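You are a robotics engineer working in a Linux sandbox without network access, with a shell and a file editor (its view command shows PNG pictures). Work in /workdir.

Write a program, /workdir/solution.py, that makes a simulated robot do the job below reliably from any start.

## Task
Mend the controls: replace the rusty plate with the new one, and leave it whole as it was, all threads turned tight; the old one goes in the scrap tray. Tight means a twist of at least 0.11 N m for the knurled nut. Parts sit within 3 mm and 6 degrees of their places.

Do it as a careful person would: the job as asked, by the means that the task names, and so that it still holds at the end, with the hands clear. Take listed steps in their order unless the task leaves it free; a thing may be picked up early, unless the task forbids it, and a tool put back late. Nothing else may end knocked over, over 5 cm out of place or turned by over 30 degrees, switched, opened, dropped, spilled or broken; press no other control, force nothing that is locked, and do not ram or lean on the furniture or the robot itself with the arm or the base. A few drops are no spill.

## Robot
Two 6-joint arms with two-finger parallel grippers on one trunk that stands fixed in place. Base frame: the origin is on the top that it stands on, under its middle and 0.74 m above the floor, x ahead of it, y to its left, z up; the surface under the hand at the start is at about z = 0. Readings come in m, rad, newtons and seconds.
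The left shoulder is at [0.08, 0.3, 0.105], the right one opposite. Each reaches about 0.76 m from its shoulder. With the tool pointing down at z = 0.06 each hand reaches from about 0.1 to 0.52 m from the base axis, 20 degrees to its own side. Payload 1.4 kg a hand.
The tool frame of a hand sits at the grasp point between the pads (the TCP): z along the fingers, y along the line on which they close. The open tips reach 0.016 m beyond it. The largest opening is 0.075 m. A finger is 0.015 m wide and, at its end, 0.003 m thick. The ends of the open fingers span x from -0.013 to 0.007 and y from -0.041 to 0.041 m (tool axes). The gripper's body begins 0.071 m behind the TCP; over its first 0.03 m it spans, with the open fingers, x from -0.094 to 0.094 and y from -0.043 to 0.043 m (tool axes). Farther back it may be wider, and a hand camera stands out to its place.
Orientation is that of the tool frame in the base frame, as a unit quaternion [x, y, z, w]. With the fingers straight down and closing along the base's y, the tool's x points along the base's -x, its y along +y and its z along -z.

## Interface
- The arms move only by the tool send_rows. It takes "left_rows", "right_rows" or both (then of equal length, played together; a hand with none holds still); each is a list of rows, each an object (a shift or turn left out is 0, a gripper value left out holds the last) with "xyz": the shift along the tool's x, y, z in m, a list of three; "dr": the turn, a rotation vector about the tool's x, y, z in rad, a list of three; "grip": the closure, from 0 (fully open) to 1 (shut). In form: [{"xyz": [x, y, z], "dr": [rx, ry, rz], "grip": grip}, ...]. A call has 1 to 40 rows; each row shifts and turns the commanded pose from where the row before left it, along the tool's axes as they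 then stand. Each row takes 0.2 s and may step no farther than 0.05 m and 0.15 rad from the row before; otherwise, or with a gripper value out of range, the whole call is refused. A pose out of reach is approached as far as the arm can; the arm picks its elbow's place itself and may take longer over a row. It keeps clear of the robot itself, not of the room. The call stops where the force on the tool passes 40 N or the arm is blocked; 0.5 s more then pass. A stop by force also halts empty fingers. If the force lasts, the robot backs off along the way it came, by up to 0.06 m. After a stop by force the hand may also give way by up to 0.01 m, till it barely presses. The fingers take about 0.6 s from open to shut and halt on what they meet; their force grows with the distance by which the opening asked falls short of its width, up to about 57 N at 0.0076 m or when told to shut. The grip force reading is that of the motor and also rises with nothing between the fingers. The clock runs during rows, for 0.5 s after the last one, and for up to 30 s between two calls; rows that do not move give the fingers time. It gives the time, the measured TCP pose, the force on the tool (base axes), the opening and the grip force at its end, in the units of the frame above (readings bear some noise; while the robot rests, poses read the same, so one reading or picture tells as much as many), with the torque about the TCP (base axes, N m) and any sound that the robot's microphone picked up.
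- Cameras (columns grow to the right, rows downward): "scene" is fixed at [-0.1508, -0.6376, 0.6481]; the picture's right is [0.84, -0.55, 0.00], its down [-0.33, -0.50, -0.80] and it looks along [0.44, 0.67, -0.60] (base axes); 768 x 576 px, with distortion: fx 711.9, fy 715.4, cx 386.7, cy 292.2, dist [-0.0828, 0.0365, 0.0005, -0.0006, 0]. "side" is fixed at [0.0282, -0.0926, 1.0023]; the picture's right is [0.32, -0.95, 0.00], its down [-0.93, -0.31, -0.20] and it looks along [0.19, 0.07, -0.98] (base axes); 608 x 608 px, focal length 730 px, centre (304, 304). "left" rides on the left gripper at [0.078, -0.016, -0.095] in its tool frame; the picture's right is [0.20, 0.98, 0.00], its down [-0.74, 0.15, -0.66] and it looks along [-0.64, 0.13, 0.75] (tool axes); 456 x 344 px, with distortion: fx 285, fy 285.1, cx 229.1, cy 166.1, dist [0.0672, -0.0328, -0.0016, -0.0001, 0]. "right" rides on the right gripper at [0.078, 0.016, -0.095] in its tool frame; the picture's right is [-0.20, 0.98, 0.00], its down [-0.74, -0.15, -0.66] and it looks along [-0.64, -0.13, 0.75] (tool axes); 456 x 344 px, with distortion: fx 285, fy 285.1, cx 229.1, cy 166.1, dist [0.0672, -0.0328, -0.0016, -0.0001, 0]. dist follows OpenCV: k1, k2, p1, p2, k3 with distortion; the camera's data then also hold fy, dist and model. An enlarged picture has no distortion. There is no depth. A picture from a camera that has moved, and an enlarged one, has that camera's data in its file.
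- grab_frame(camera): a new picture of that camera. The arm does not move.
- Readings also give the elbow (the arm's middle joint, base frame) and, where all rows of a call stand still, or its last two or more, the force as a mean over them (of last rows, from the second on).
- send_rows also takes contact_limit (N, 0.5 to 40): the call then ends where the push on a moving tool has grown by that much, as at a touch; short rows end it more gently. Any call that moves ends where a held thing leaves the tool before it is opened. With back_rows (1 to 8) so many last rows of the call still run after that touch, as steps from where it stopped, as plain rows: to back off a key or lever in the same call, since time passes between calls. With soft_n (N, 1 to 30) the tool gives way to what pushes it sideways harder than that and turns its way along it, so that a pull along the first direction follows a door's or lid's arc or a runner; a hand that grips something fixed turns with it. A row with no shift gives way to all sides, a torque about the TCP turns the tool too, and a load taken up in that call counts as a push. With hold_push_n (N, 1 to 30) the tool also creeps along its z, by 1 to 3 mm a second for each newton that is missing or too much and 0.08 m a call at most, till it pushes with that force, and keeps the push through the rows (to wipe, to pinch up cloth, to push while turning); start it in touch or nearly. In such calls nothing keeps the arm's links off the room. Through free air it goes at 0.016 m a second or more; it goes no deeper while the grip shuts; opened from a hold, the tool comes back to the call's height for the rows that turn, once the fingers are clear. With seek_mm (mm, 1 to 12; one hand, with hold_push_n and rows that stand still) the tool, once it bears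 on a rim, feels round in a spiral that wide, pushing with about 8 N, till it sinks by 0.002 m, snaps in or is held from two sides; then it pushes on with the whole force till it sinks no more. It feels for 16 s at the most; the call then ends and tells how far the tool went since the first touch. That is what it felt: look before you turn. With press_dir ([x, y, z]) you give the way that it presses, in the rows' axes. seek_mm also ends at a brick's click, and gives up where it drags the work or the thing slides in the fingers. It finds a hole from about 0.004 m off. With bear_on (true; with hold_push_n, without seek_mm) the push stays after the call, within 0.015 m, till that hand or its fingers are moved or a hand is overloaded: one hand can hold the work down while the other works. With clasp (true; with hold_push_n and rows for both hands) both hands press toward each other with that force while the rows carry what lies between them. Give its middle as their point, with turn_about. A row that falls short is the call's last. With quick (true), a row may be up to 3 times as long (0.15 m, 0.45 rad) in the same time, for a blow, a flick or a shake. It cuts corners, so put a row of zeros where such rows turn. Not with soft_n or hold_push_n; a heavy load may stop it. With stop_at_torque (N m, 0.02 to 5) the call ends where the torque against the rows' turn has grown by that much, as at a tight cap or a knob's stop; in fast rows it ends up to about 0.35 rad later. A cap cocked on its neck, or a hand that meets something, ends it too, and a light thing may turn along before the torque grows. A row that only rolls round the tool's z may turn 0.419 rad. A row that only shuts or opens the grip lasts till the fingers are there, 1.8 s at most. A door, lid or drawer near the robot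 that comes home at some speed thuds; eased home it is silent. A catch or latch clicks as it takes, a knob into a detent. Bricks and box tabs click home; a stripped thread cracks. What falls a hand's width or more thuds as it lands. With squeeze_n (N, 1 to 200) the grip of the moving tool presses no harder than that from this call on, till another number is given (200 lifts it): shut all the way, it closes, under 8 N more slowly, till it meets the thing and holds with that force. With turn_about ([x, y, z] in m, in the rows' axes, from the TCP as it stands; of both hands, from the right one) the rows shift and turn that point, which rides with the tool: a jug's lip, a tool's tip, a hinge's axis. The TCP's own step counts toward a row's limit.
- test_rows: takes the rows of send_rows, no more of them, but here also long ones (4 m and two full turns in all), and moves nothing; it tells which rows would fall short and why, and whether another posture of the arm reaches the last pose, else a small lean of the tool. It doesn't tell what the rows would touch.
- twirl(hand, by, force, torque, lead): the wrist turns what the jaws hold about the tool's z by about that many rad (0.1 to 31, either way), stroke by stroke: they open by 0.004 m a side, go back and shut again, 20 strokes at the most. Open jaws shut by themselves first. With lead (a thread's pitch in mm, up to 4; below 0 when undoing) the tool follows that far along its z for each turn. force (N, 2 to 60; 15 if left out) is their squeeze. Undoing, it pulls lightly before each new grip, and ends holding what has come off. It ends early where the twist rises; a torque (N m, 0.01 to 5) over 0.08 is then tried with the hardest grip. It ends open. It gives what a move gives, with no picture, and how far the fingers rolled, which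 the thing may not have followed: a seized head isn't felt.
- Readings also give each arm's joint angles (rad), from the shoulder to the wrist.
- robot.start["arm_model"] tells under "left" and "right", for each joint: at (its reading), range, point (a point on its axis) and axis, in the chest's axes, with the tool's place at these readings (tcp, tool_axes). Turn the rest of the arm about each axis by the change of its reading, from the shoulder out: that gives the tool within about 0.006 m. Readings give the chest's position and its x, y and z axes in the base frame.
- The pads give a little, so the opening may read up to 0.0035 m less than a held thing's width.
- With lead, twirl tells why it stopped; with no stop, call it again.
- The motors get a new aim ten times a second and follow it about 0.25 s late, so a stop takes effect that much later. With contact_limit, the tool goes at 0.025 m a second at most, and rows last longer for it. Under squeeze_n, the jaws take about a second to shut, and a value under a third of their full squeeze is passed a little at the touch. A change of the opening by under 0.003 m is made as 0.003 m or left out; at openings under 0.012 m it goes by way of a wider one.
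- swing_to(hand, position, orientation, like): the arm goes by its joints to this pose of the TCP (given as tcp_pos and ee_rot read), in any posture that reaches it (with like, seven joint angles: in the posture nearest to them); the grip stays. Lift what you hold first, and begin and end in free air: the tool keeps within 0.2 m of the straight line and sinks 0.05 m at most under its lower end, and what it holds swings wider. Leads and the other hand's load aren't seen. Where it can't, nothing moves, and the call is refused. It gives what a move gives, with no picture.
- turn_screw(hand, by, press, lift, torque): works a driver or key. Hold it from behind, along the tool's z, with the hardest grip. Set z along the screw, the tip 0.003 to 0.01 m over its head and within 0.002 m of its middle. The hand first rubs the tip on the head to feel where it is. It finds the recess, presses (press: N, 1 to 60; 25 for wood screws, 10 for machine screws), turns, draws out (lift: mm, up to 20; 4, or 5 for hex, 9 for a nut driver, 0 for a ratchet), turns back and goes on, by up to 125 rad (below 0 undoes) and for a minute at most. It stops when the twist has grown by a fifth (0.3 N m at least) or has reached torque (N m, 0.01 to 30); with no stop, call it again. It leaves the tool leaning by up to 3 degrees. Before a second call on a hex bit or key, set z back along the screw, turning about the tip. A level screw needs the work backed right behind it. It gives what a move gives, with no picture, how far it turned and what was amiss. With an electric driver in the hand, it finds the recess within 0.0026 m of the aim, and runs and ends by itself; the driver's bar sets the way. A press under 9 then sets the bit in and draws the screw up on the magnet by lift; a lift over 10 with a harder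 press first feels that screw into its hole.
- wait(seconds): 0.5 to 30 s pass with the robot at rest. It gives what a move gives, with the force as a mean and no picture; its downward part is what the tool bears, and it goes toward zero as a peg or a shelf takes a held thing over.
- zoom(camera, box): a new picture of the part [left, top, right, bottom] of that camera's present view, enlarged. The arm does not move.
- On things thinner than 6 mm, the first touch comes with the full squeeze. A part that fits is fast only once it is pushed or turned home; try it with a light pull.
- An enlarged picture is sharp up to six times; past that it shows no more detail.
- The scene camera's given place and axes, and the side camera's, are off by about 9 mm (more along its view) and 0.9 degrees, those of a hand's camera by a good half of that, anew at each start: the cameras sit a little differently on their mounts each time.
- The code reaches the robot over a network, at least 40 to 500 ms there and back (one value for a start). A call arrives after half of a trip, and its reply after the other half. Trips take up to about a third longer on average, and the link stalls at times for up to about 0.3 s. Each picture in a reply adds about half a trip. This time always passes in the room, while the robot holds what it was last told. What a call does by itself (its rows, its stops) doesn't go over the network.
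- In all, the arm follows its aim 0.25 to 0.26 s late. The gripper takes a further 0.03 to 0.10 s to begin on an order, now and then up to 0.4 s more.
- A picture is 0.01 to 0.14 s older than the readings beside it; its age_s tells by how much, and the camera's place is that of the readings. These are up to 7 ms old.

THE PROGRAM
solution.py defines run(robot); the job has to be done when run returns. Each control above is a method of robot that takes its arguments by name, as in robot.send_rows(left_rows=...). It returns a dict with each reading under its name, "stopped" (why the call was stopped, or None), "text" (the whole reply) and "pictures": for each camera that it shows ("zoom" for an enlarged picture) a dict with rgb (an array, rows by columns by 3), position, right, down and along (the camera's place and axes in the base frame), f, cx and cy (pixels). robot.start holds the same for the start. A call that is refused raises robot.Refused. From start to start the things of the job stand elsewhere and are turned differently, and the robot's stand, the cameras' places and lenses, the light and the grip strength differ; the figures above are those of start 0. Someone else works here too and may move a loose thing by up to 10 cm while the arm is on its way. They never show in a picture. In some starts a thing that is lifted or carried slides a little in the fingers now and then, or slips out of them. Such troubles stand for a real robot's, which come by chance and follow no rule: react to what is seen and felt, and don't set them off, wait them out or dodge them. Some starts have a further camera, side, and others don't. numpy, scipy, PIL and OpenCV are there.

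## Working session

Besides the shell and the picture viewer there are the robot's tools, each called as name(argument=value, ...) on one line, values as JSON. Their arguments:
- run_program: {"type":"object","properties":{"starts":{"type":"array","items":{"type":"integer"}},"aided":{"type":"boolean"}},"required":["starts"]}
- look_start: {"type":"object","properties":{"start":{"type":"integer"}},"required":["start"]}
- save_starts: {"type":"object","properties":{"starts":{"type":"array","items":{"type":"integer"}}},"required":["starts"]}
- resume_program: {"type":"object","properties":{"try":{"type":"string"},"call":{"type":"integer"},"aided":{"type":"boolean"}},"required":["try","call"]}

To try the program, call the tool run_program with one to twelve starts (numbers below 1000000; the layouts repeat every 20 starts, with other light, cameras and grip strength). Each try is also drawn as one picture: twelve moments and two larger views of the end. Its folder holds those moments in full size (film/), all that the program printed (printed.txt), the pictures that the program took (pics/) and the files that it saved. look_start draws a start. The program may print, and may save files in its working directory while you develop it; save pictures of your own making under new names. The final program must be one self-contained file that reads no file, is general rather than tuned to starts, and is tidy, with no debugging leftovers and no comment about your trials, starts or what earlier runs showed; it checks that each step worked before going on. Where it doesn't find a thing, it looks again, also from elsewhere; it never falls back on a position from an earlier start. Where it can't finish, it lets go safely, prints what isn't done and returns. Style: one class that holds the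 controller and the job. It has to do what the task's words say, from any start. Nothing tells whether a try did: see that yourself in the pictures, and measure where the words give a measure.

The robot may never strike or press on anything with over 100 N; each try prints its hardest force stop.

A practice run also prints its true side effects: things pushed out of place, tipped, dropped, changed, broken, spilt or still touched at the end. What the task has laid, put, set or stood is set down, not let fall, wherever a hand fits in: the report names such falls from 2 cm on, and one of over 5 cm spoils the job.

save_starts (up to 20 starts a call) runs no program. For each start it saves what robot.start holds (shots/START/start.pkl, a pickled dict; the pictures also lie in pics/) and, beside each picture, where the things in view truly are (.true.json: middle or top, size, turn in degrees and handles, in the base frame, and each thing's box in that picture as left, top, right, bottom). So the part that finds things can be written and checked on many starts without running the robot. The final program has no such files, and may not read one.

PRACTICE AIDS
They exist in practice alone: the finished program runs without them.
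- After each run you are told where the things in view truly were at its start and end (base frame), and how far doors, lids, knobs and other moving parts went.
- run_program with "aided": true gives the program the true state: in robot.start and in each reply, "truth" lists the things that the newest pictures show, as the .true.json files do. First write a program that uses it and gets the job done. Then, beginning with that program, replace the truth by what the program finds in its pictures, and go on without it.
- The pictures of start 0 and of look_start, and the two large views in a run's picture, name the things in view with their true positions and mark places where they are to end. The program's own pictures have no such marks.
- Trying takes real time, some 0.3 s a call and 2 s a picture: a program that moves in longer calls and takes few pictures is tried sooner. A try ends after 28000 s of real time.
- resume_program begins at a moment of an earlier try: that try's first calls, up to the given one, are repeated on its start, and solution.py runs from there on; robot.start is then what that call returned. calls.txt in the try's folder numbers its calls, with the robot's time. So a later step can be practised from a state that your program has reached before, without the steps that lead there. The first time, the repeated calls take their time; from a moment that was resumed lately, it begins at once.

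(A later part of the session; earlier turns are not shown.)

```bash
cd /workdir && sed -n 1,340p job.py
```

```text
    # ------------------------------------------------------------ finding loose parts

    def others(self, part):
        return [other for other in (*self.knobs, *self.nuts, self.rusty, self.new, self.tray) if other is not part]

    def ground(self, part, small=True):
        """The relief of all that is known to stand about, but for one part, with or without loose small ones."""
        solids = [placed(shape, self.jig) for shape in self.jig_solids() if shape is not JIG_WIRING]
        for other in self.others(part):
            if other.seen and (small or not other.round):
                solids += [placed(shape, other.frame) for shape in (TRAY_WALLS if other is self.tray else [other.shape])]
        return relief(solids)

    def match(self, view, part, frame, span, yaws=(0.0,), doubt=0.7 * MM):
        """A part's pose in a view, sought within span m of a pose whose height is in some doubt; None if not there."""
        lying = pose(rotation=frame[:3, :3]) if part.round else np.eye(4)
        outlines, expected = outlines_for(view, part, lying), inverse(view.camera) @ frame @ inverse(lying)
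        if part.round:
            start = best_of(*sweep(view, [expected], outlines, grid(span, 0.5 * MM) @ view.camera[:3, :3]))
            found = fit(view, start, outlines, [5 * MM + doubt, 5 * MM + doubt, doubt, 0.01, 0.01, 0.01], (8, 6, 4, 3))
        else:
            frames = [expected @ upright((0, 0, 0), yaw) for yaw in yaws]
            shifts = grid(span, max(2 * MM, span / 16)) @ view.camera[:3, :3]
            fits = [fit(view, start, outlines, [0.02, 0.02, 3 * MM, 0.02, 0.02, 0.1], (8, 6, 4, 3, 2, 2), step=3)
                    for start in (expected, best_of(*sweep(view, frames, outlines, shifts, least=0.1)))]
            found = max(fits, key=lambda found: found.count)
        self.note(part.kind, view, found, outlines)
        if found.share > (0.45 if part.round else 0.7) and found.count > 30:
            return view.camera @ found.frame @ lying
        return None

    def spot(self, part, span):
        """Look for a part within span m of where it was; tells whether it is there."""
        view = self.look(apply(part.frame, part.middle), 0.045 + 2 * span) if part.round else self.look()
        frame = self.match(self.without_alike(view, part), part, part.frame, span)
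        part.seen = frame is not None
        if part.seen:
            part.frame = frame
        return part.seen

    def viewpoints(self, part):
        """Poses from which to look for a part: over the place where it is thought to be, then all round it."""
        guess, hand = part.frame[:2, 3].copy(), self.hand
        rings = [(0, 0, turn) for turn in (0, 1.2, -1.2)]
        rings += [(radius, angle, turn) for turn in (0, 1.2, -1.2) for radius, count in ((0.08, 4), (0.16, 6))
                  for angle in np.linspace(0, 2 * np.pi, count, endpoint=False)]
        for radius, angle, turn in rings:
            x, y = guess + radius * np.array([np.sin(angle), np.cos(angle)])
            if part.round:
                self.use(hand if y * SIDE[hand] > -0.06 else OTHER[hand])
            target = self.facing((np.clip(x, 0.2, self.jig[0, 3] + 0.1), y, 0.135), turn) @ pose((0.025, 0, 0))
            if self.reaches(target, 0.3):
                yield target

    def search(self, part):
        """Find a part whose place is only guessed."""
        finder = self.find_round if part.round else self.find_tray if part is self.tray else self.find_plate
        for target in self.viewpoints(part):
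            if not self.held and self.width() < OPEN - 5 * MM:
                self.move(raised(self.tool(), max(0, CLEAR - self.tool()[2, 3])))
                self.open_to(OPEN)
            self.travel(target)
            frame = finder(self.look(), part)
            if frame is not None:
                part.frame, part.seen = frame, True
                return
        raise Unfinished(f"a {part.kind} was not found")

    def find_tray(self, view, part):
        for patch in patches(view, coloured(view, "tray"), 0.028)[:1]:
            if patch.area > 1e-3:
                frame = self.match(view, part, upright((*patch.middle, 0)), 0.08, np.radians(np.arange(0, 180, 5)))
                return None if frame is None else upright((*frame[:2, 3], 0), heading(frame))
        return None

    def find_plate(self, view, part):
        outlines = outlines_for(view, part)
        for guess, roll in product(plate_guesses(view), (0, 0.6, -0.6)):
            found = fit(view, inverse(view.camera) @ guess @ pose(rotation=(0, roll, 0)), outlines,
                        [0.01, 0.01, 0.015, 0.2, 0.3, 0.1], (8, 6, 5, 4, 3, 2, 2), step=3)
            frame = view.camera @ found.frame
            lies = -0.01 < apply(frame, PLATE.vertices)[:, 2].min() < 0.07 and tilt(frame) < 0.75
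            if found.share > 0.86 and found.count > 95 and lies and frame[0, 3] < self.jig[0, 3] + 0.13:
                self.note(part.kind, view, found, outlines)
                if is_rusty(view, found.frame) == (part is self.rusty):
                    return frame
        return None

    def find_round(self, view, part):
        """Look closely at the spots in a view that may be a lost knob or nut."""
        to_camera, eye = inverse(view.camera), view.camera[:3, 3]
        if part.kind == "knob":
            base, above = np.zeros_like(view.hidden), np.zeros_like(view.hidden)
            paint(view, base, JIG_BASE, to_camera @ self.jig, 2 * MM)
            for shape in self.jig_solids()[:-1]:
                paint(view, above, shape, to_camera @ self.jig, 0)
            view.hidden |= base & ~above
        scores, points = round_guesses(self.without_alike(view, part), part)
        scores -= np.linalg.norm(points[:, :2] - part.frame[:2, 3], axis=1)
        points = points[np.argsort(-scores)]
        ground, heights = self.ground(part, small=False), np.arange(60, -1, -1) * MM
        for point in points[points[:, 0] < self.jig[0, 3] + 0.215][:5]:
            ray = eye + np.outer((heights + part.middle[2] - eye[2]) / (point[2] - eye[2]), point - eye)
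            point = ray[np.argmax(ground(ray) >= heights)]
            frame = None if self.accounted_for(part, point) else self.lying(part, point)[1]
            if frame is not None and not self.accounted_for(part, apply(frame, part.middle)):
                return self.identify(part, frame)
        return None

    def alike(self, part):
        """The poses that the other parts of a kind are known to have."""
        return [self.seat(other) if other.fitted else other.frame for other in self.others(part)
                if other.kind == part.kind and (other.fitted or other.seen)]

    def without_alike(self, view, part):
        for frame in self.alike(part):
            paint(view, view.hidden, part.shape, inverse(view.camera) @ frame, MM)
        return view

    def accounted_for(self, part, point):
        return any(np.linalg.norm(apply(frame, part.middle) - point) < 0.7 * part.size[0] for frame in self.alike(part))

    def lying(self, part, point, scores=0.0):
        """Add an enlarged picture to the scores of the ways in which a round part may lie; gives the best pose too."""
        view = self.without_alike(self.look(point, 0.06), part)
        frames = [inverse(view.camera) @ pose(point) @ rest for rest in resting_poses(part)]
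        more, frames = sweep(view, frames, outlines_for(view, part), grid(12 * MM, 0.8 * MM) @ view.camera[:3, :3])
        frame = view.camera @ best_of(scores + more, frames)
        return scores + more, self.match(view, part, frame, MM, doubt=10 * MM)

    def identify(self, part, frame):
        """How a round part lies, from close by and from two sides, since one outline can mean two poses."""
        scores = 0.0
        for turn in (-0.8, 0.8):
            point = apply(frame, part.middle)
            self.travel(self.facing((min(point[0], self.jig[0, 3] + 0.1), point[1], max(CLEAR, point[2] + 0.05)), turn))
            scores, frame = self.lying(part, point, scores)
            if frame is None:
                return None
        if part.kind == "nut" and frame[:3, 2] @ part.frame[:3, 2] < 0:    # its two faces look the same
            frame = flipped(part, frame)
        lowest = apply(frame, part.shape.vertices)[:, 2].min()
        return raised(frame, -lowest) if lowest < 6 * MM else frame

    # ------------------------------------------------------------ taking and setting down

    def fits_in(self, ground, target, part, opening):
        """Whether the arm reaches a pose with the hand clear of the relief, and of what may stand behind the work."""
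        points = apply(target, hand_points(part.size[0], opening))
        behind = 2 * (points[:, 0] - max(self.jig[0, 3] + 0.12, apply(target, (0, 0, TIP))[0] + 0.02))
        return ((points[:, 2] + part.give > np.maximum(ground(points), behind)).all()
                and self.reaches(target) and self.reaches(raised(target, 0.03)))

    def grasp(self, part, frame):
        """The best tool pose and opening with which to take a part as it lies; None if there is none."""
        middle, axis, shifts = apply(frame, part.middle), frame[:3, 2], [0]
        if not part.round:
            along = heading(self.jig) - SIDE[self.hand] * np.pi / 2
            yaws = along + wrap(heading(frame) - heading(self.jig), np.pi) + np.array([0, np.pi])
            shifts = np.array([0, 25, -25, 50, -50] if abs(frame[2, 0]) < 0.35 else []) * MM
        elif abs(axis[2]) < 0.95:
            yaws = np.arctan2(axis[1], axis[0]) + np.array([0, np.pi])
        else:
            yaws = heading(self.facing(middle)) + TURNS
        options = []
        for (rank, yaw), shift in product(enumerate(yaws), shifts):
            point = middle + shift * frame[:3, 1]
            turn = self.turn_of(pointing_down(point, yaw))
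            if abs(turn) < ROLL + 0.15:
                down = self.facing(point, np.clip(turn, -ROLL, ROLL))
                square = np.arctan2(-axis @ down[:3, 0], axis[2])
                for lean, opening in product(LEANS, (part.opening, part.size[0] + 8 * MM)):
                    cost = abs(wrap(lean - square)) + rank * (0.003 if part.round else 0.3) + 12 * abs(shift) - 0.1 * opening
                    lowest = (np.interp(lean, (-0.4, 0, 0.4), (6.6 * MM, 0, -4.1 * MM)), 0, TIP)
                    target = raised(down, -part.depth) @ pose(rotation=(0, lean, 0)) @ inverse(pose(lowest))
                    options.append((cost, target, opening))
        ground = self.ground(part)
        return next(((target, opening) for _, target, opening in sorted(options, key=lambda option: option[0])
                     if self.fits_in(ground, target, part, opening)), None)

    def take(self, part, frame):
        """Shut the fingers on a part that lies at a pose; tells whether they hold it."""
        self.send([{"grip": 1.0}], squeeze_n=part.squeeze)
        self.note("took")
        if self.holding(part):
            self.hold(part, inverse(self.tool()) @ frame)
        return self.holding(part)

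    def hold(self, part, frame):
        """Note the grip on a part that lay at a pose in the tool's frame; the pads centre it and set it square."""
        middle = apply(frame, part.middle) * (1, 0, 1)
        part.grip = (pose(middle, (0, np.arctan2(frame[0, 2], frame[2, 2]), 0))
                     @ upright(-part.middle, 0 if part.round else np.pi / 2))
        part.fitted, part.seen, self.held = False, False, part

    def take_from_seat(self, part):
        """Take a knob or a plate off the posts."""
        plan = self.grasp(part, self.seat(part))
        if plan is None:
            raise Unfinished(f"a {part.kind} is out of reach")
        relative = inverse(self.seat(part)) @ plan[0]
        self.open_to(plan[1])
        self.approach(lambda: self.seat(part) @ relative)
        if self.take(part, self.seat(part)):
            self.move(raised(self.tool(), SHAFT_TOP + 12 * MM - self.seat(part)[2, 3]), step=0.005)
        else:
            part.fitted, part.frame = False, self.seat(part)
            self.open_to(plan[1])

    def pick(self, part):
        """Pick up a loose part where it was seen; tells whether that worked."""
        plan = self.grasp(part, part.frame)
        if plan is None:
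            self.drag(part)
            return False
        relative = inverse(part.frame) @ plan[0]
        self.open_to(plan[1])
        self.travel(raised(plan[0], 0.03))
        if not self.spot(part, 0.015):
            return False
        self.settle(raised(part.frame @ relative, 0.03), 2 * MM, 3 * MM)
        self.move(part.frame @ relative, step=0.008)
        self.spot(part, 6 * MM)
        self.settle(part.frame @ relative, 1.5 * MM, 0.8 * MM, 0.03)
        self.note("taking")
        if not self.take(part, part.frame):
            part.seen = False
            self.open_to(plan[1])
            return False
        self.move(raised(self.tool(), 0.025), step=0.008)
        return True

    def drag(self, part):
        """Press the shut fingertips on a part that they cannot get round, and draw it toward free ground."""
        ground, body = self.ground(part), apply(part.frame, part.shape.vertices)
        filled = np.concatenate([(body + share * (body[::-1] - body)) for share in (0, 0.25, 0.5)])
        ways = [0.03 * np.array([np.cos(angle), np.sin(angle), 0]) for angle in np.arange(0, 6.2, np.pi / 8)]
        way = min(ways, key=lambda way: ground(filled + way).mean() + ground(filled + way / 2).mean()
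                  + 0.2 * way[0] * (body[0, 0] > self.jig[0, 3] + 0.1))
        top = apply(part.frame, part.middle) + (0, 0, TIP + (np.ptp(body[:, 2]) / 2 if part.round else MM))
        start = max((self.facing(top, turn) for turn in TURNS), key=lambda target: self.reaches(target, 0.3) + min(
            0, np.min((points := apply(target, hand_points(0, 0)))[:, 2] - ground(points))))
        end = pose(way + (0, 0, -6 * MM - (0 if part.round else top[2] - TIP))) @ start
        self.travel(raised(start, 0.03))
        self.open_to(0)
        self.settle(raised(start, 5 * MM), 1.5 * MM, 2 * MM)
        self.move(raised(start, -6 * MM), end, step=0.004)
        self.note("dragged")
        self.move(raised(self.tool(), 0.03), step=0.01)
        part.seen = False

    def measure_grip(self):
        """See how the held part sits between the fingers."""
        part, to_camera = self.held, inverse(self.mount[self.hand])
        if part.round:
            view = self.look(apply(self.tool() @ part.grip, part.middle), 0.05, past_load=False)
            spread, span = [2 * MM, 0.3 * MM, 0.7 * MM, 0.005, 0.03, 0.001], 7 * MM
        else:
            view = self.look(past_load=False)
            spread, span = [0.5 * MM, 3 * MM, 2 * MM, 0.05, 0.1, 0.01], 10 * MM
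        outlines = outlines_for(view, part)
        shifts = np.outer(np.linspace(-span, span, 41), to_camera[:3, 0])
        found = fit(view, best_of(*sweep(view, [to_camera @ part.grip], outlines, shifts)), outlines,
                    spread, (10, 8, 6, 4, 3, 2), step=3)
        self.note("held", view, found, outlines)
        if found.share > 0.6 and found.count > 20:
            part.grip = self.mount[self.hand] @ found.frame

    def placing(self, part, spots):
        """The spot and tool pose at which the held round part comes down on the table as upright as may be."""
        square, ground = wrap(np.pi - np.arctan2(part.grip[0, 2], part.grip[2, 2])), self.ground(part)
        body = apply(part.grip, part.shape.vertices)
        for lean, spot, turn in product(sorted(LEANS, key=lambda lean: abs(lean - square)), spots, TURNS):
            target = self.facing(spot, turn) @ pose(rotation=(0, lean, 0))
            middle = apply(target @ part.grip, part.middle)
            lowest = apply(target, np.r_[body, fingertips(0)[0].vertices])[:, 2].min()
            target = pose((*(spot - middle)[:2], -lowest)) @ target
            if self.fits_in(ground, target, part, part.opening):
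                return spot, target
        raise Unfinished(f"there is no free place for a {part.kind}")

    def bare(self, view, spot):
        """Whether there is nothing but the table around a spot."""
        disc = grid(0.026, 0.002)
        disc = spot + disc[np.linalg.norm(disc, axis=1) < 0.026]
        pixels = project(view, apply(inverse(view.camera), disc))
        shown = inside(view, pixels) & (sample(view.hidden, pixels[None])[0] == 0)
        if shown.mean() < 0.4:
            return False
        light, warm, red = sample(cv2.GaussianBlur(view.channels["any"], (0, 0), 1), pixels[None])[0][shown].T
        odd = (np.abs(light - np.median(light)) > 0.4) | (np.abs(warm) > 0.2) | (np.abs(red) > 0.2)
        self.note(f"bare: shown {shown.mean():.2f} odd {odd.mean():.3f} light {np.median(light):.2f}")
        return odd.mean() < 0.02 and abs(np.median(light)) < 0.45

    def set_down(self, target, ease=0.0):
        """Lower the held part till it or the fingertips touch, ease up a little if asked, let go and draw back.

        Tells whether it did; where something is in the way, it keeps hold.
        """
        self.travel(raised(target, 0.04))
        self.move(raised(target, 6 * MM), step=0.015)
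        self.move(raised(target, -2 * MM), step=0.003)
        if self.tool()[2, 3] < target[2, 3] + 0.012:
            self.settle(target, 5 * MM, 1.5 * MM, 0.05, 2)
        self.note("setting down")
        if self.tool()[2, 3] > target[2, 3] + 0.008:
            self.move(raised(target, 0.04), step=0.01)
            return False
        if ease:
            self.settle(raised(self.tool(), ease), 5 * MM, 1.5 * MM, 0.05, 3)
        self.open_to(self.held.opening)
        self.move(raised(target, 30 * MM), step=0.01)
        return True

    def park(self):
        """Set the held knob or nut down on a bare spot beside the jig, as near to its post as may be."""
        part = self.held
        self.measure_grip()
        row = 1 if part.kind == "knob" else -1
        taken = [other.frame[:3, 3] for other in self.others(part) if other.seen and other.round]
        spots = [apply(self.jig, (side * x, y, 0)) for side in (row, -row) for x in (0.078, 0.105)
                 for y in sorted(np.arange(-4, 5) * 0.024, key=lambda y: abs(y - POSTS[part.post]))]
        spots = [spot for spot in spots if all(np.linalg.norm(spot - other) > 0.04 for other in taken)]
        while True:
            spot, target = self.placing(part, spots)
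            self.travel(self.facing((*spot[:2], CLEAR)))
            if self.bare(self.look(), spot) and self.set_down(target):
                break
            spots = [other for other in spots if other is not spot]
        if tilt(target @ part.grip) < 0.1:
            part.frame = upright(spot)
            self.spot(part, 0.015)

    def stand(self, part):
        """Work toward having a loose knob or nut upright on the table, where its post's hand can take it squarely.

        One that lies otherwise is taken with the tool leaning one way and set down with it leaning the other.
        """
        if self.held:
```

```bash
cd /workdir && sed -n 341,660p job.py; cat build.py; cat dev.py
```

```text
            self.park()
        if not part.seen:
            self.search(part)
        self.use_nearer(self.on_jig(part.post, 0))
        plan = self.grasp(part, part.frame)
        if plan and tilt(part.frame) < 0.1 and abs(part.frame[2, 3]) < 5 * MM and tilt(plan[0]) > np.pi - 0.03:
            return True
        if plan is None or tilt(part.frame) > 0.3:
            self.use_nearer(part.frame[:3, 3])
        self.pick(part)
        return False

    # ------------------------------------------------------------ turning the nuts

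    def over_nut(self, post, height, turn=0.0):
        """The tool at a post, with its tips a height above the plate."""
        return self.facing(self.on_jig(post, NUT_SEAT + TIP + height), turn)

    def stroke_range(self, post):
        """The turns of the tool between which it stays upright over a post."""
        ends = []
        for sign in (-1, 1):
            turn = 0.3
            while turn < 1.85 and self.reaches(self.over_nut(post, 8 * MM, sign * (turn + 0.1))):
                turn += 0.1
            ends.append(sign * turn)
        return ends

    def roll(self, post, end, heights, pace=0.3, **options):
        """Turn the tool about a post, while its tips pass through some heights above the plate."""
        start = wrap(heading(self.tool()) - heading(self.over_nut(post, 0)))
        shares = np.linspace(0, 1, int(max(3, np.ceil(abs(end - start) / pace))) + 1)[1:]
        heights = np.interp(shares, np.linspace(0, 1, len(heights)), heights)
        targets = [self.over_nut(post, height, start + share * (end - start)) for share, height in zip(shares, heights)]
        if pace > 0.13:
            options.update(quick=True, turn_step=0.4)
        self.move(*targets, **options)

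    def wind_back(self, post, turn, rise):
        """Let go of a nut that stands a rise above its seat, and place the fingers for the next stroke."""
        height = max(0.6 * MM, rise - 0.5 * MM)
        self.roll(post, turn, [height + lift * MM for lift in (1, 3, 3, 3, 0)], opening=26 * MM)
        self.settle(self.over_nut(post, height, turn), 2 * MM, 0.6 * MM + rise / 4, 0.04)
        self.note("settled")
        return height

    def unscrew(self, nut):
        """Undo a nut stroke by stroke, trying it with a light pull once it may be free, and lift it off."""
        post = nut.post
        self.open_to(nut.opening)
        self.approach(lambda: self.over_nut(post, 3 * MM))
        low, high = self.stroke_range(post)
        lead, rise = PITCH * (high - low) / (2 * np.pi), 0.0
        for stroke in range(int(2 * THREAD / lead)):
            height = self.wind_back(post, low, rise)
            lay = inverse(self.tool()) @ raised(self.seat(nut), rise)
            self.roll(post, high, [height, height + lead], opening=0, squeeze_n=40 if stroke else 60)
            self.note("rolled")
            rise = min(rise + lead, THREAD)
            if rise < THREAD:
                continue
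            before = self.tool()[2, 3]
            self.move(self.over_nut(post, height + 13 * MM, high), step=0.004)
            self.note("pulled")
            if not self.holding(nut):
                self.open_to(nut.opening)
                if self.height_on_post(nut, rise) is None:
                    nut.fitted, nut.frame = False, self.seat(nut)
                    return
            elif self.tool()[2, 3] > before + 6 * MM:
                self.hold(nut, lay)
                self.move(self.facing(self.on_jig(post, CLEAR), high), step=0.006)
                return
            self.move(self.over_nut(post, height, high), step=0.006)
        raise Unfinished("a nut did not come off")

    def twist_felt(self):
        return self.state[self.hand + "_wrist_torque"][2]

    def screw_on(self, nut):
        """Start the held nut on its thread and run it down; tells whether it got tight."""
        post = nut.post
        low, high = self.stroke_range(post)
        lead = PITCH * (high - low) / (2 * np.pi)
        self.leave()
        nut.fitted = True
        self.roll(post, low, [self.tool()[2, 3] - TIP - NUT_SEAT - 4 * MM] * 2, pace=0.12)
        self.note("started")
        rise, free = THREAD - lead / 2, [self.twist_felt()]
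        for stroke in range(int(2 * THREAD / lead)):
            height = self.wind_back(post, high, rise) - (3 * MM if stroke < 2 else 0)
            self.roll(post, low, [height, height - lead], opening=0, squeeze_n=40)
            self.note("rolled")
            rise, self.friction[post] = max(rise - lead, 0), np.median(free)
            if self.holding(nut) and self.twist_felt() < self.friction[post] + 0.08:
                free.append(self.twist_felt())
            elif self.wrench(nut) > TIGHT / 2 and self.wrench(nut) > TIGHT:
                return True
        return False

    def wrench(self, nut):
        """A short stroke with the hardest grip; gives the twist with which the nut held out against it."""
        height, felt = self.wind_back(nut.post, 0.5, 1.5 * MM), []
        for turn in (0.17, -0.16, -0.5):
            self.roll(nut.post, turn, [height] * 2, pace=0.12, opening=None if felt else 0, squeeze_n=200)
            felt.append(self.twist_felt() - self.friction[nut.post])
        self.note(f"tightened {np.round(felt, 2)}")
        return np.mean(felt) * self.holding(nut)

    # ------------------------------------------------------------ putting parts on the posts

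    def carrying(self, point, yaw):
        """The tool pose that has the held part upright with its foot on a point, and a plate along a yaw."""
        if self.held.round:
            return upright(point, heading(self.facing(point))) @ inverse(self.held.grip)
        both = [upright(point, yaw + turn) @ inverse(self.held.grip) for turn in (0, np.pi)]
        return min(both, key=lambda target: abs(self.turn_of(target)))

    def over_post(self, height, shift=(0, 0)):
        """The tool pose that has the held part on its post's axis, with its foot at a height."""
        return self.carrying(apply(self.jig, (shift[0], POSTS[self.held.post] + shift[1], height)), heading(self.jig))

    def foot_height(self):
        return (self.tool() @ self.held.grip)[2, 3]

    def thread(self, *ledges):
        """Carry the held part to its post, measure both there, and lower it past some ledges; tells whether it went."""
        self.hover(lambda: self.over_post(SHAFT_TOP + 10 * MM))
        self.measure_grip()
        self.settle(self.over_post(SHAFT_TOP + 5 * MM), 2 * MM, 2 * MM)
        self.sight()
        if all(self.lower_past(ledge) for ledge in ledges):
            return True
        self.move(self.over_post(SHAFT_TOP + 10 * MM), step=0.005)
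        return False

    def lower_past(self, ledge):
        """Lower the held part past a ledge on its post; where it catches, circle lightly till it sinks."""
        for centre in np.array([(0, 0), (0, 0), (1, 0), (-1, 0), (0, 1), (0, -1)]) * 1.5 * MM:
            self.move(self.over_post(ledge + 4 * MM, centre), step=0.005)
            self.settle(self.over_post(ledge + 2 * MM, centre), 0.7 * MM, MM, 0.015, 4)
            self.move(self.over_post(ledge - 4 * MM, centre), step=0.003)
            self.note(f"down {ledge * 1e3:.0f} {centre * 1e3} foot {self.foot_height() * 1e3:.1f}")
            if self.foot_height() > ledge - 1.2 * MM:
                circles = [self.over_post(ledge - (0.5 + 4 * share) * MM,
                                          centre + (3 + 3 * share) * MM * np.array([np.cos(angle), np.sin(angle)]))
                           for share, angle in np.linspace((0, 0), (1, 8 * np.pi), 33)]
                self.move(*circles, self.over_post(ledge - 4 * MM, centre))
                self.note(f"circled foot {self.foot_height() * 1e3:.1f}")
            if self.foot_height() < ledge - 1.2 * MM:
                return True
        return False

    def withdraw(self, part):
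        self.open_to(part.opening)
        self.move(raised(self.tool(), 0.03), step=0.01)
        self.sight()

    def height_on_post(self, part, rise=0.0):
        """How far above its seat a picture shows a part, which is expected at a rise; None if it is not there."""
        seat = self.seat(part)
        view = self.look(apply(seat, part.middle), 0.05) if part.round else self.look()
        frame = self.match(view, part, raised(seat, rise), 3 * MM, doubt=3 * MM)
        if frame is None or np.linalg.norm(frame[:2, 3] - seat[:2, 3]) > 4 * MM:
            return None
        self.note(f"height on post {(frame[:3, 3] - seat[:3, 3]) * 1e3}")
        return frame[2, 3] - seat[2, 3]

    def is_home(self, part):
        """Whether a part is seen on its seat, from here or else from one of two other sides."""
        for turn in (-0.8, 0.8, None):
            height = self.height_on_post(part)
            if height is not None and abs(height) < 4 * MM:
                return True
            if turn:
                self.hover(lambda: self.facing(self.on_jig(part.post, CLEAR + 0.01), turn))
        return False

    # ------------------------------------------------------------ the steps
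    # Each goes on from how things stand and tells whether its aim is reached, so that it can be repeated.

    def take_off(self, part):
        if part.fitted:
            self.use_nearer(self.on_jig(part.post, 0))
            (self.unscrew if part.kind == "nut" else self.take_from_seat)(part)
        return self.stand(part)

    def scrap(self, plate):
        self.use("right")
        if not self.tray.seen:
            self.search(self.tray)
        if plate.fitted:
            self.take_from_seat(plate)
        elif not self.held:
            self.search(plate)
            if self.in_tray(plate):
                return True
            self.pick(plate)
        if self.held:
            self.travel(self.carrying((*self.tray.frame[:2, 3], 0.086), heading(self.tray.frame)))
            if self.spot(self.tray, 0.01):
                self.measure_grip()
                target = self.carrying((*self.tray.frame[:2, 3], TRAY_FLOOR), heading(self.tray.frame))
                self.set_down(raised(target, max(0, TRAY_FLOOR - apply(target, (0, 0, TIP))[2])), 2.5 * MM)
        return False

    def in_tray(self, plate):
        body = apply(inverse(self.tray.frame) @ plate.frame, PLATE.vertices)
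        return (np.abs(body).max(0) < (0.05, 0.105, 0.018)).all()

    def fit_plate(self, plate):
        self.use("left")
        if not self.held:
            self.search(plate)
            if not self.pick(plate):
                return False
            self.measure_grip()
        if not self.thread(SHAFT_TOP, BUSH_TOP):
            return False
        self.move(self.over_post(PLATE_SEAT - 3 * MM), step=0.003)
        self.note(f"plate foot {self.foot_height() * 1e3:.1f}")
        self.move(self.over_post(PLATE_SEAT + MM))
        plate.fitted = True
        self.withdraw(plate)
        plate.fitted = self.is_home(plate)
        return plate.fitted

    def fit_nut(self, nut):
        """The thread takes one way up only, so a nut that would not tighten is taken off and turned over."""
        if nut.fitted:
            self.unscrew(nut)
            if self.held:
                nut.grip = flipped(nut, nut.grip)
        if not (self.stand(nut) and self.pick(nut) and self.thread(SHAFT_TOP, BUSH_TOP)):
            return False
        tight = self.screw_on(nut)
        self.withdraw(nut)
        return tight

    def retighten(self, nuts):
        """Tightening a nut eases the others, so all are gone over till none of them gives."""
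        twists = []
        for nut in nuts[::SIDE[self.hand]]:
            self.use_nearer(self.on_jig(nut.post, 0))
            self.open_to(nut.opening)
            self.approach(lambda: self.over_nut(nut.post, 3 * MM))
            twists += [self.wrench(nut), self.wrench(nut)]
            self.withdraw(nut)
        return min(twists) > TIGHT

    def fit_knob(self, knob):
        """A knob is home when it has been heard to snap and is seen on its seat; else it is taken off again."""
        if knob.fitted:
            self.take_from_seat(knob)
        snaps = self.snaps
        if not (self.stand(knob) and self.pick(knob) and self.thread(SHAFT_TOP)):
            return False
        self.move(self.over_post(KNOB_SEAT), step=0.004)
        for beyond in (18 * MM, 30 * MM, 42 * MM):
            self.move(self.over_post(KNOB_SEAT - beyond), step=0.003)
            if self.snaps > snaps:
                break
        self.note(f"pushed {self.foot_height() * 1e3:.1f} {self.snaps > snaps}")
        self.move(self.over_post(KNOB_SEAT), step=0.008)
        knob.fitted = True
        self.withdraw(knob)
        return self.is_home(knob) and self.snaps > snaps

    def persist(self, step, part):
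        self.note(f"STEP {step.__name__} {getattr(part, 'kind', 'all')[:4]}{getattr(part, 'post', '')}")
        for attempt in range(12):
            try:
                if step(part):
                    return
            except Slipped:
                self.note("TROUBLE slipped")
            self.note(f"AGAIN {step.__name__} {attempt}")
        raise Unfinished("the step failed again and again")

    def prepare(self):
        for hand in ("right", "left"):
            self.use(hand)
            self.calibrate_camera()
        self.find_jig()
        self.tray.frame, self.new.frame = self.jig @ pose((0, -0.26, 0)), self.jig @ pose((0.03, 0.245, 0))

    def let_go(self):
        """Lower what is held till it rests on something, and open the fingers."""
        self.aim[self.hand], self.trim[self.hand] = self.reading(), np.zeros(6)
        if self.held:
            with suppress(Slipped):
                self.move(raised(self.tool(), -self.foot_height() - 0.01), step=0.004, contact_limit=10)
        self.open_to(min(self.width() + 0.015, OPEN))

    def mend(self):
        steps = [("take the knobs off", self.take_off, self.knobs),
                 ("take the nuts off", self.take_off, self.nuts),
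                 ("put the rusty plate in the tray", self.scrap, [self.rusty]),
                 ("put the new plate on", self.fit_plate, [self.new]),
                 ("screw the nuts on", self.fit_nut, self.nuts),
                 ("make sure that all nuts are tight", self.retighten, [self.nuts]),
                 ("push the knobs on", self.fit_knob, self.knobs)]
        try:
            self.prepare()
            while steps:
                _, step, parts = steps[0]
                for part in parts[::SIDE[self.hand]]:
                    self.persist(step, part)
                del steps[0]
        except (Unfinished, self.robot.Refused) as reason:
            print(f"Stopped: {reason}. Not done: {'; '.join(name for name, _, _ in steps)}.")
            self.note("FAILED")
            self.let_go()
        self.rest()


def run(robot):
    Mender(robot).mend()
"""python3 build.py [log]: make the self-contained solution.py"""
import re,sys,ast
s=''.join(open(f).read() for f in('geo.py','core.py','job.py'))
stub='    def note(self, *details):\n        pass\n\n'
assert stub in s
if len(sys.argv)>1:
    s=s.replace(stub,'''    def note(self, tag, view=None, found=None, outlines=None):
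        if not hasattr(self, "log"):
            self.log = open("log.txt", "w", buffering=1)
            np.set_printoptions(linewidth=220, suppress=True, precision=2)
        to_jig = np.eye(4) if self.jig is None else inverse(self.jig)
        if view is not None:
            W = to_jig @ view.camera @ found.frame
            if tag != "jig" or found.share < 0.88 or np.abs(W[:3, 3]).max() > 0.003:
                print("   [%d] fit %s share %.2f n %d at" % (self.n, tag, found.share, found.count), W[:3, 3] * 1e3, file=self.log)
            return
        hand, T = self.hand, to_jig @ self.tool()
        print("[%d]" % self.n, tag, hand[0].upper(), "t %.0f" % self.state["time_s"], "tcp", np.round(T[:3, 3] * 1e3, 1), "lean", np.degrees(T[:2, 2]).round(1),
              "yaw %.1f" % np.degrees(heading(T)), "F", self.state[hand + "_contact_force"], "Tz", self.state[hand + "_wrist_torque"][2],
              "w %.1f" % (self.width() * 1e3), self.state[hand + "_grip_force"], file=self.log)
        if tag.startswith(("AGAIN", "TROUBLE")):
            print(self.n, tag)

    n = 0

''')
    s=s.replace('''        self.snaps += "snap" in reply["text"]
''','''        self.snaps += "snap" in reply["text"]
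        self.n += 1
        for line in reply["text"].split("\\n"):
            if line.startswith(("heard", "stopped")):
                self.note(line[:110])
''').replace('''        to_camera = inverse(self.mount[hand])
        if point is None:
''','''        to_camera = inverse(self.mount[hand])
        self.n += 1
        if point is None:
''')
else:
    s=s.replace(stub,'')
    s=re.sub(r'^ *self\.note\(.*\)\n','',s,flags=re.M)
    s=s.replace('for attempt in range(12):','for _ in range(12):')
    s=s.replace('''            try:
                if step(part):
                    return
            except Slipped:
''','''            with suppress(Slipped):
                if step(part):
                    return
''')
    assert 'note(' not in s
ast.parse(s);open('solution.py','w').write(s);print(len(s.splitlines()),'lines')
"""development harness: logging, overlays, checkpoints"""
import time;T0=time.time()
import pickle, os, sys, traceback, numpy as np, cv2
np.set_printoptions(linewidth=220,suppress=True,precision=2)
OUT=sys.stdout
RNG=np.random.default_rng()
def logto():
    global OUT
    OUT=sys.stdout;sys.stdout=open('log.txt','w',buffering=1)
def say(*a):
    print(*a);print(*a,file=OUT,flush=True)
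def load(*files):
    ns={'__name__':'mend'}
    exec(compile(''.join(open('/workdir/'+f).read() for f in files),'mend','exec'),ns)
    return ns
class Proxy:
    def __init__(s,robot,n=0): s._r=robot;s.start=robot.start;s.Refused=robot.Refused;s.n=n;s.truth=robot.start.get('truth');s.pic=None;s.known={};s.J=next((t for t in s.truth or[] if t['name']=='control jig'),dict(centre=[0,0,0],yaw=-90))
    def __getattr__(s,name):
        f=getattr(s._r,name)
        def g(**k):
            s.n+=1;r=f(**k)
            if 'truth' in r: s.truth=r['truth']
            if r.get('pictures'): s.pic=list(r['pictures'].values())[0]
            if r.get('stopped'): print('   [%d] STOPPED %s: %s'%(s.n,name,r['stopped']))
            extra=[l for l in r['text'].split('\n') if not l.startswith(('stops so far','left_','right_','chest','time_s','left joints','right joints','taken')) and 'it has an f' not in l]
            if extra: print('   [%d] %s says:'%(s.n,name),' | '.join(extra))
            return r
        return g
def make(ns,verbose=True):
    M=ns['Mender'];project=ns['project']
    class Dev(M):
        k=0;failed=False
        def note(s,tag,view=None,found=None,outlines=None):
            if view is None:
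                if tag.startswith('FAILED'): s.failed=True;say('FAILED',s.robot.n)
                if tag.startswith(('STEP','TROUBLE','FAILED','AGAIN')): s.checkpoint('_'.join(tag.split()[1:])+'_%d'%s.robot.n)
                s.show(tag)
                if tag.startswith(('STEP','TROUBLE')): s.moved()
                return
            im=view.rgb.copy();im[view.hidden>0]=im[view.hidden>0]*0.8+np.array([0,0,40])
            if found is not None:
                for ch,P,n in outlines(found.frame,5,True):
                    for u in project(view,P): im[int(round(u[1])),int(round(u[0]))]=(0,255,0)
                W=view.camera@found.frame
                if s.jig is not None: W=ns['inverse'](s.jig)@W
                if verbose and (tag!='jig' or found.share<0.88 or np.abs(W[:3,3]).max()>0.003): print('   [%d] fit %s share %.2f n %d sigma'%(s.robot.n,tag,found.share,found.count),np.sqrt(np.diag(np.linalg.inv(found.information+1e3*np.eye(6))))[:3]*1e3,'at',W[:3,3]*1e3)
            os.makedirs('ov',exist_ok=True);cv2.imwrite('ov/%04d_%s.jpg'%(s.robot.n,tag.split()[0]),im[...,::-1],[1,90])
        hazard={};armed=True
        def send(s,rows,**o):
            p=s.held and s.armed and s.hazard.get(s.held.kind,0)
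            if p and all('xyz' in r for r in rows) and s.foot_height()>0.004:
                hit=np.nonzero(RNG.random(len(rows))<p)[0]
                if len(hit):
                    k=hit[0];s.armed=False
                    s.call('send_rows',**{s.hand+'_rows':rows[:k]+[dict(rows[k],grip=1-(s.width()+0.009)/0.075)]+rows[k+1:k+2]},**o)
                    s.call('wait',seconds=0.5);s.aim[s.hand]=s.reading()
                    s.show('INJECTED '+s.held.kind)
                    return M.send(s,[{'grip':1.0}])
            return M.send(s,rows,**o)
        def persist(s,step,part):
            s.armed=True;M.persist(s,step,part)
        def search(s,part):
            n=s.robot.n;M.search(s,part);s.report('FOUND after %d calls'%(s.robot.n-n),part)
        def report(s,tag,part):
            F=ns['inverse'](s.jig)@part.frame;c=ns['apply'](F,part.middle)*1e3
            for t in s.robot.truth or[]:
                if t['name']=='control jig': s.robot.J=t
            J=s.robot.J;T=[(ns['apply'](ns['inverse'](ns['upright']((*J['centre'][:2],0),np.radians(J['yaw']+90))),t['centre'])*1e3,t.get('tilt'),t.get('yaw')) for t in s.robot.truth or[] if part.kind in t['name'] and 'centre' in t]
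            t=min(T,key=lambda t:np.linalg.norm(t[0]-c)) if T else None
            print('[%d]'%s.robot.n,tag,part.kind,c.round(),'tilt %.0f yaw %.0f'%(np.degrees(ns['tilt'](F)),np.degrees(ns['heading'](F))),'| true',t and (t[0].round().tolist(),t[1],t[2]))
        def look(s,*a,**k):
            v=M.look(s,*a,**k);os.makedirs('lk',exist_ok=True)
            p=dict(s.robot.pic);p['rgb']=cv2.imencode('.png',p['rgb'])[1]
            pickle.dump(dict(pic=p,st=s.snap(),truth=s.robot.truth,chest=s.robot.start['chest position']),open('lk/%04d.pkl'%s.robot.n,'wb'));return v
        def snap(s):
            d={k:v for k,v in s.__dict__.items() if k not in('robot','lens')};d['state']={k:v for k,v in s.state.items() if k not in('pictures','truth')};return d
        def checkpoint(s,name):
            d=s.snap();d['lens']={h:type(v)(focal=v.focal,centre=v.centre,size=v.size) for h,v in s.lens.items()}
            pickle.dump((s.robot.n,d),open('ck_%s.pkl'%name,'wb'));pass
        def show(s,tag=''):
            hand=s.hand;T=s.tool()
            if s.jig is not None: T=ns['inverse'](s.jig)@T
            z=T[:3,2]
            print('[%d]'%s.robot.n,tag,hand[0].upper(),'t %.0f'%s.state['time_s'],'tcp',np.round(T[:3,3]*1e3,1),'lean',np.degrees(z[:2]).round(1),'yaw %.1f'%np.degrees(ns['heading'](T)),'F',s.state[hand+'_contact_force'],'Tz',s.state[hand+'_wrist_torque'][2],'w %.1f'%(s.width()*1e3),s.state[hand+'_grip_force'])
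        def moved(s):
            """print what the truth shows to have changed place"""
            out=[]
            for t in s.robot.truth or[]:
                if 'centre' not in t: continue
                old=s.robot.known.setdefault(t['name'],[])
                if not any(np.abs(np.array(t['centre'])-o).max()<0.0025 for o in old):
                    old.append(np.array(t['centre']));out.append((t['name'],t['centre'],t.get('yaw'),t.get('tilt')))
            if out: print('   NEWLY',out)
        def truth(s,*names):
            print('   truth',[(t['name'][:7],t['centre'],t.get('yaw'),t.get('tilt')) for t in s.robot.truth or[] if 'centre' in t and any(n in t['name'] for n in names)])
    def new(robot,ck=None):
        if ck is None: return Dev(Proxy(robot))
        n,d=pickle.load(open('/workdir/runs/'+ck,'rb'));m=Dev.__new__(Dev);m.__dict__.update(d);m.robot=Proxy(robot,n)
        print('resumed',m.state['time_s'],robot.start.get('time_s'));return m
    return new
def full(ns,robot,hazard={}):
    logto();D=make(ns);m=D(robot);type(m).hazard=hazard;m.moved()
    try: m.mend();say('ENDED' if m.failed else 'DONE','t',m.state['time_s'],'real %.0f'%(time.time()-T0),'cpu %.0f'%time.process_time())
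    except Exception as e:
        traceback.print_exc(file=sys.stdout);say('FAILED',m.robot.n,repr(e));m.checkpoint('failed');m.show('FAILED');m.robot.wait(seconds=1);m.robot.grab_frame(camera='scene');m.moved();m.look();m.moved()
```

```bash
cd /workdir && tail -n 45 runs/030_start30/log.txt | cut -c1-200; echo; grep -n "bare" runs/030_start25/log.txt | cut -c1-120 | head -20; ls runs/030_start25/pics | head -30
```

```text
[111] settled L t 155 tcp [ 0.6 48.1 62.4] lean [ 0.2 -0. ] yaw -142.6 F [2.6, -0.8, 1.1] Tz 0.04 w 25.5 0.1
[112] rolled L t 159 tcp [-0.  46.5 63.3] lean [ 0.1 -0.4] yaw 74.3 F [1.8, -2.0, 1.6] Tz -0.04 w 14.6 36.7
[113] settled L t 163 tcp [ 0.  48.  63.6] lean [ 0.1 -0.1] yaw -142.5 F [2.9, -2.3, 2.0] Tz 0.03 w 25.8 0.0
[114] rolled L t 167 tcp [-0.3 47.  63.7] lean [ 0.  -0.5] yaw 74.0 F [4.3, -1.7, 0.7] Tz -0.05 w 14.8 36.2
[115] pulled L t 168 tcp [-1.3 48.7 74.8] lean [-0.3 -0.3] yaw 74.4 F [-0.5, -0.8, -1.6] Tz 0.0 w 14.8 36.6
   [117] fit held share 1.00 n 67 at [-2.46 49.02 79.32]
[119] bare: shown 1.00 odd 0.000 light -0.05 L t 174 tcp [-77.4  48.9  96.8] lean [-0.2  0. ] yaw -51.0 F [1.1, 0.4, 0.2] Tz 0.08 w 14.8 36.3
[122] setting down L t 178 tcp [-78.9  47.8  32.4] lean [-0.7  1.8] yaw -73.3 F [0.3, -1.5, 0.7] Tz -0.02 w 14.8 36.7
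[125] bare: shown 1.00 odd 0.000 light -0.12 L t 181 tcp [-79.4  27.4 111.4] lean [-0.4  0.4] yaw -56.9 F [-1.4, 1.3, -1.9] Tz -0.05 w 14.8 37.3
[128] setting down L t 184 tcp [-76.7  23.8  32.6] lean [-1.1  1.4] yaw -56.6 F [0.3, 0.0, 0.4] Tz -0.02 w 14.8 36.6
[131] bare: shown 1.00 odd 0.000 light 0.01 L t 187 tcp [-76.3  70.5 111.9] lean [ 0.1 -0.4] yaw -45.0 F [2.6, -2.8, 2.5] Tz -0.03 w 14.8 36.3
[134] setting down L t 192 tcp [-77.8  72.7  31.6] lean [-2.1 -0. ] yaw -0.0 F [0.5, 0.0, 2.0] Tz -0.05 w 14.8 36.7
[137] bare: shown 1.00 odd 0.000 light -0.13 L t 197 tcp [-79.4   3.5 112. ] lean [-0.5  0.3] yaw -60.5 F [-1.0, 2.9, -2.6] Tz 0.03 w 14.8 36.5
[140] setting down L t 200 tcp [-78.4   0.3  31.8] lean [-1.3  1.6] yaw -60.9 F [2.4, -3.2, 0.9] Tz -0.04 w 14.8 36.5
[143] bare: shown 1.00 odd 0.000 light -0.09 L t 203 tcp [-77.6 -21.  110.9] lean [-0.5  0.2] yaw -63.8 F [2.3, -0.9, 0.1] Tz -0.05 w 14.8 37.1
[146] setting down L t 207 tcp [-78.1 -23.4  33.7] lean [-1.1  1.7] yaw -63.9 F [-0.1, -0.9, 1.3] Tz -0.02 w 14.8 36.5
[149] bare: shown 1.00 odd 0.000 light -0.09 L t 210 tcp [-79.4 -44.5 111.2] lean [-0.4  0.2] yaw -66.4 F [-1.1, 6.0, -3.2] Tz -0.04 w 14.8 36.6
[152] setting down L t 214 tcp [-77.6 -49.5  32.8] lean [-0.9  1.6] yaw -66.5 F [2.4, -1.7, 1.1] Tz -0.01 w 14.8 36.0
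[155] bare: shown 1.00 odd 0.000 light -0.18 L t 217 tcp [-79.6 -67.4 110.5] lean [-0.4  0.1] yaw -68.7 F [1.3, -0.8, 1.0] Tz 0.01 w 14.8 36.8
[158] setting down L t 220 tcp [-77.5 -72.   32.8] lean [-0.8  1.5] yaw -68.7 F [0.5, -1.0, 1.2] Tz 0.03 w 14.8 36.2
[161] bare: shown 1.00 odd 0.000 light -0.12 L t 223 tcp [-76.5 -92.7 111.6] lean [-0.2 -0.1] yaw -70.5 F [-2.5, 5.8, -3.6] Tz 0.03 w 14.8 36.5
[164] setting down L t 227 tcp [-78.  -96.1  34.3] lean [-1.   1.7] yaw -70.5 F [0.5, 1.5, 1.0] Tz -0.01 w 14.8 36.3
[167] bare: shown 1.00 odd 0.000 light -0.15 L t 231 tcp [-104.1   47.2  112.6] lean [ 0.1 -0.4] yaw -61.0 F [-0.4, -2.5, 2.4] Tz 0.01 w 14.8 36.5
[170] setting down L t 236 tcp [-103.6   48.1   31.1] lean [-2.3  0.4] yaw -16.2 F [-2.7, -0.1, -1.2] Tz 0.05 w 14.8 35.9
[173] bare: shown 1.00 odd 0.000 light -0.09 L t 240 tcp [-106.    26.3  111. ] lean [-0.6  0.1] yaw -64.9 F [0.5, 0.2, 0.6] Tz 0.05 w 14.8 36.0
[176] setting down L t 244 tcp [-104.3   24.3   31.5] lean [-1.8  1.2] yaw -43.2 F [0.3, -0.3, 1.3] Tz -0.03 w 14.8 36.4
[179] bare: shown 1.00 odd 0.000 light -0.14 L t 248 tcp [-105.1    3.3  111.7] lean [-0.6 -0.1] yaw -67.9 F [-1.3, 1.5, -0.3] Tz 0.04 w 14.8 36.2
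[182] setting down L t 251 tcp [-104.1   -0.4   31.7] lean [-0.9  1.8] yaw -68.5 F [0.8, -0.1, 0.8] Tz -0.01 w 14.8 36.4
[185] bare: shown 1.00 odd 0.000 light -0.09 L t 254 tcp [-105.5  -20.8  111.5] lean [-0.3  0.3] yaw -71.0 F [1.2, -0.5, -1.0] Tz -0.05 w 14.8 36.4
[188] setting down L t 258 tcp [-103.9  -24.7   32.5] lean [-1.1  2. ] yaw -71.1 F [-0.1, -0.6, 0.5] Tz -0.01 w 14.8 36.6
[191] bare: shown 1.00 odd 0.000 light -0.02 L t 261 tcp [-105.1  -44.7  109.6] lean [-0.5  0.1] yaw -72.8 F [-0.4, 3.9, -1.3] Tz -0.02 w 14.8 36.3
[194] setting down L t 264 tcp [-104.   -48.6   31.9] lean [-1.   1.9] yaw -73.2 F [1.0, -3.1, 1.4] Tz 0.02 w 14.8 36.1
[197] bare: shown 1.00 odd 0.000 light -0.14 L t 268 tcp [-106.   -69.1  110.2] lean [-0.5 -0.3] yaw -74.6 F [-0.3, 2.8, -1.1] Tz 0.01 w 14.8 36.0
[200] setting down L t 271 tcp [-105.1  -72.6   33.2] lean [-1.   2.2] yaw -74.7 F [-0.1, 0.1, 0.2] Tz -0.01 w 14.8 35.7
[203] bare: shown 1.00 odd 0.000 light -0.07 L t 274 tcp [-106.4  -94.8  111.1] lean [-0.2  0.1] yaw -75.9 F [-1.7, 6.5, -2.0] Tz -0.01 w 14.8 36.2
[206] setting down L t 278 tcp [-104.2  -96.8   34. ] lean [-0.7  1.8] yaw -76.2 F [0.1, -0.2, 1.1] Tz 0.03 w 14.8 36.1
[209] bare: shown 1.00 odd 0.000 light 0.16 L t 283 tcp [ 75.6  96.8 110. ] lean [-0.4  0.1] yaw -14.8 F [0.5, 0.0, -0.3] Tz -0.03 w 14.6 35.5
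[212] setting down L t 288 tcp [79.4 95.4 31.2] lean [-0.7  1.9] yaw -81.2 F [0.7, 0.2, 0.2] Tz -0.01 w 14.6 36.0
[215] bare: shown 1.00 odd 0.000 light 0.04 L t 292 tcp [ 79.3 -93.1 109.7] lean [-0.1 -0.2] yaw -46.2 F [-3.1, 5.0, -1.8] Tz -0.06 w 14.6 35.5
[218] setting down L t 296 tcp [ 80.4 -95.4  32.1] lean [-1.1  1.5] yaw -68.2 F [0.0, 0.4, 0.9] Tz 0.01 w 14.6 36.1
[221] bare: shown 1.00 odd 0.000 light 0.13 L t 301 tcp [106.4  96.8 108.2] lean [-0.5 -0.1] yaw -13.2 F [5.4, -1.7, 1.5] Tz -0.06 w 14.6 36.1
[224] setting down L t 306 tcp [106.2  96.6  30.5] lean [-0.2  1.7] yaw -80.0 F [0.0, 0.3, 0.2] Tz 0.03 w 14.6 36.0
[227] bare: shown 1.00 odd 0.000 light 0.15 L t 311 tcp [106.8 -92.4 109.4] lean [ 0.1 -0.1] yaw -43.2 F [-6.4, 6.5, -3.6] Tz -0.06 w 14.6 35.8
[230] setting down L t 315 tcp [106.7 -94.9  32.2] lean [-0.1  2. ] yaw -87.5 F [4.0, -4.2, 0.5] Tz 0.03 w 14.6 35.6
[231] FAILED L t 317 tcp [104.6 -93.3  67. ] lean [-0.5  2.5] yaw -87.5 F [-0.4, 1.6, -1.9] Tz -0.01 w 14.6 36.0

8:[35] bare: shown 1.00 odd 0.000 light 0.12 L t 31 tcp [76.9 49.3 95.5] lean [-0.   0.1] yaw -38.5 F [-7.8, 4.8, -3.9] 
15:[54] bare: shown 1.00 odd 0.000 light -0.09 L t 50 tcp [77.   0.9 96.1] lean [ 1.1 -0.9] yaw -43.8 F [4.7, -3.6, 1.0]
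26:[82] bare: shown 1.00 odd 0.996 light 0.02 R t 82 tcp [ 77.4 -47.4  95.8] lean [0.3 0.7] yaw 42.3 F [-5.2, -6.2, -2.9
27:[84] bare: shown 1.00 odd 0.943 light 0.07 R t 82 tcp [ 79.2 -72.7  92.6] lean [-0.5 -0.2] yaw 39.6 F [3.6, 3.8, 1.7]
28:[86] bare: shown 1.00 odd 0.903 light 0.06 R t 84 tcp [ 78.1 -95.4  92.8] lean [-0.3 -0.1] yaw 37.0 F [5.6, 5.8, 2.6]
29:[88] bare: shown 1.00 odd 0.998 light -0.00 R t 85 tcp [107.2 -46.4  96.8] lean [1.6 1.6] yaw 39.7 F [-7.6, -7.9, -3.
30:[90] bare: shown 1.00 odd 0.958 light 0.07 R t 86 tcp [104.3 -69.5  92.9] lean [-0.4 -0.2] yaw 37.6 F [6.3, 5.7, 2.4]
31:[92] bare: shown 1.00 odd 0.819 light 0.09 R t 88 tcp [103.7 -93.7  94.1] lean [-0.3 -0.2] yaw 35.0 F [5.2, 3.8, 1.8]
32:[94] bare: shown 1.00 odd 0.070 light -0.00 R t 90 tcp [-77.4 -48.6  93.1] lean [-0.3 -0.1] yaw 60.9 F [-0.2, -2.3, -
33:[96] bare: shown 1.00 odd 0.328 light -0.16 R t 92 tcp [-78.1 -25.3  94.7] lean [-0.   0.4] yaw 62.7 F [-1.5, -4.6, -
34:[98] bare: shown 1.00 odd 0.069 light 0.00 R t 93 tcp [-79.9 -70.9  94. ] lean [-0.4 -0.1] yaw 58.7 F [2.7, 4.1, 0.9]
35:[100] bare: shown 1.00 odd 0.170 light 0.06 R t 95 tcp [-78.9 -94.5  94.2] lean [-0.1 -0.1] yaw 56.3 F [2.6, 6.0, 1.7
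36:[102] bare: shown 1.00 odd 0.295 light -0.09 R t 97 tcp [-77.5  -0.2  95.8] lean [0.2 0.3] yaw 64.1 F [-2.0, -7.5, -2
37:[104] bare: shown 1.00 odd 0.272 light -0.14 R t 98 tcp [-77.9  22.8  95.1] lean [0.2 0.1] yaw 65.8 F [-2.1, -6.0, -3
38:[106] bare: shown 1.00 odd 0.109 light -0.10 R t 99 tcp [-77.1  46.7  96.7] lean [0.2 0.4] yaw 67.1 F [-2.8, -8.4, -2
39:[108] bare: shown 1.00 odd 0.042 light -0.06 R t 100 tcp [-77.1  71.   98. ] lean [0.2 0.5] yaw 68.2 F [-3.8, -9.2, -
40:[110] bare: shown 1.00 odd 0.034 light -0.09 R t 101 tcp [-77.6  93.6  97.2] lean [1.6 3.8] yaw 69.4 F [-2.3, -7.9, -
41:[112] bare: shown 1.00 odd 0.029 light 0.01 R t 103 tcp [-105.3  -46.5   94.4] lean [-0.1 -0.2] yaw 65.1 F [1.8, 4.7,
42:[114] bare: shown 1.00 odd 0.057 light -0.01 R t 105 tcp [-103.8  -24.7   95.5] lean [0.1 0.2] yaw 66.6 F [-2.2, -6.0
43:[116] bare: shown 1.00 odd 0.109 light 0.01 R t 106 tcp [-104.6  -70.5   94.2] lean [-0.1 -0.1] yaw 63.2 F [0.9, 4.2,
000_left.json
000_left.png
000_right.json
000_right.png
000_scene.json
000_scene.png
000_side.json
000_side.png
003_right.json
003_right.png
004_zoom.json
004_zoom.png
009_left.json
009_left.png
010_zoom.json
010_zoom.png
012_left.json
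012_left.png
015_left.json
015_left.png
017_left.json
017_left.png
019_left.json
019_left.png
021_left.json
021_left.png
024_left.json
024_left.png
027_left.json
027_left.png
```

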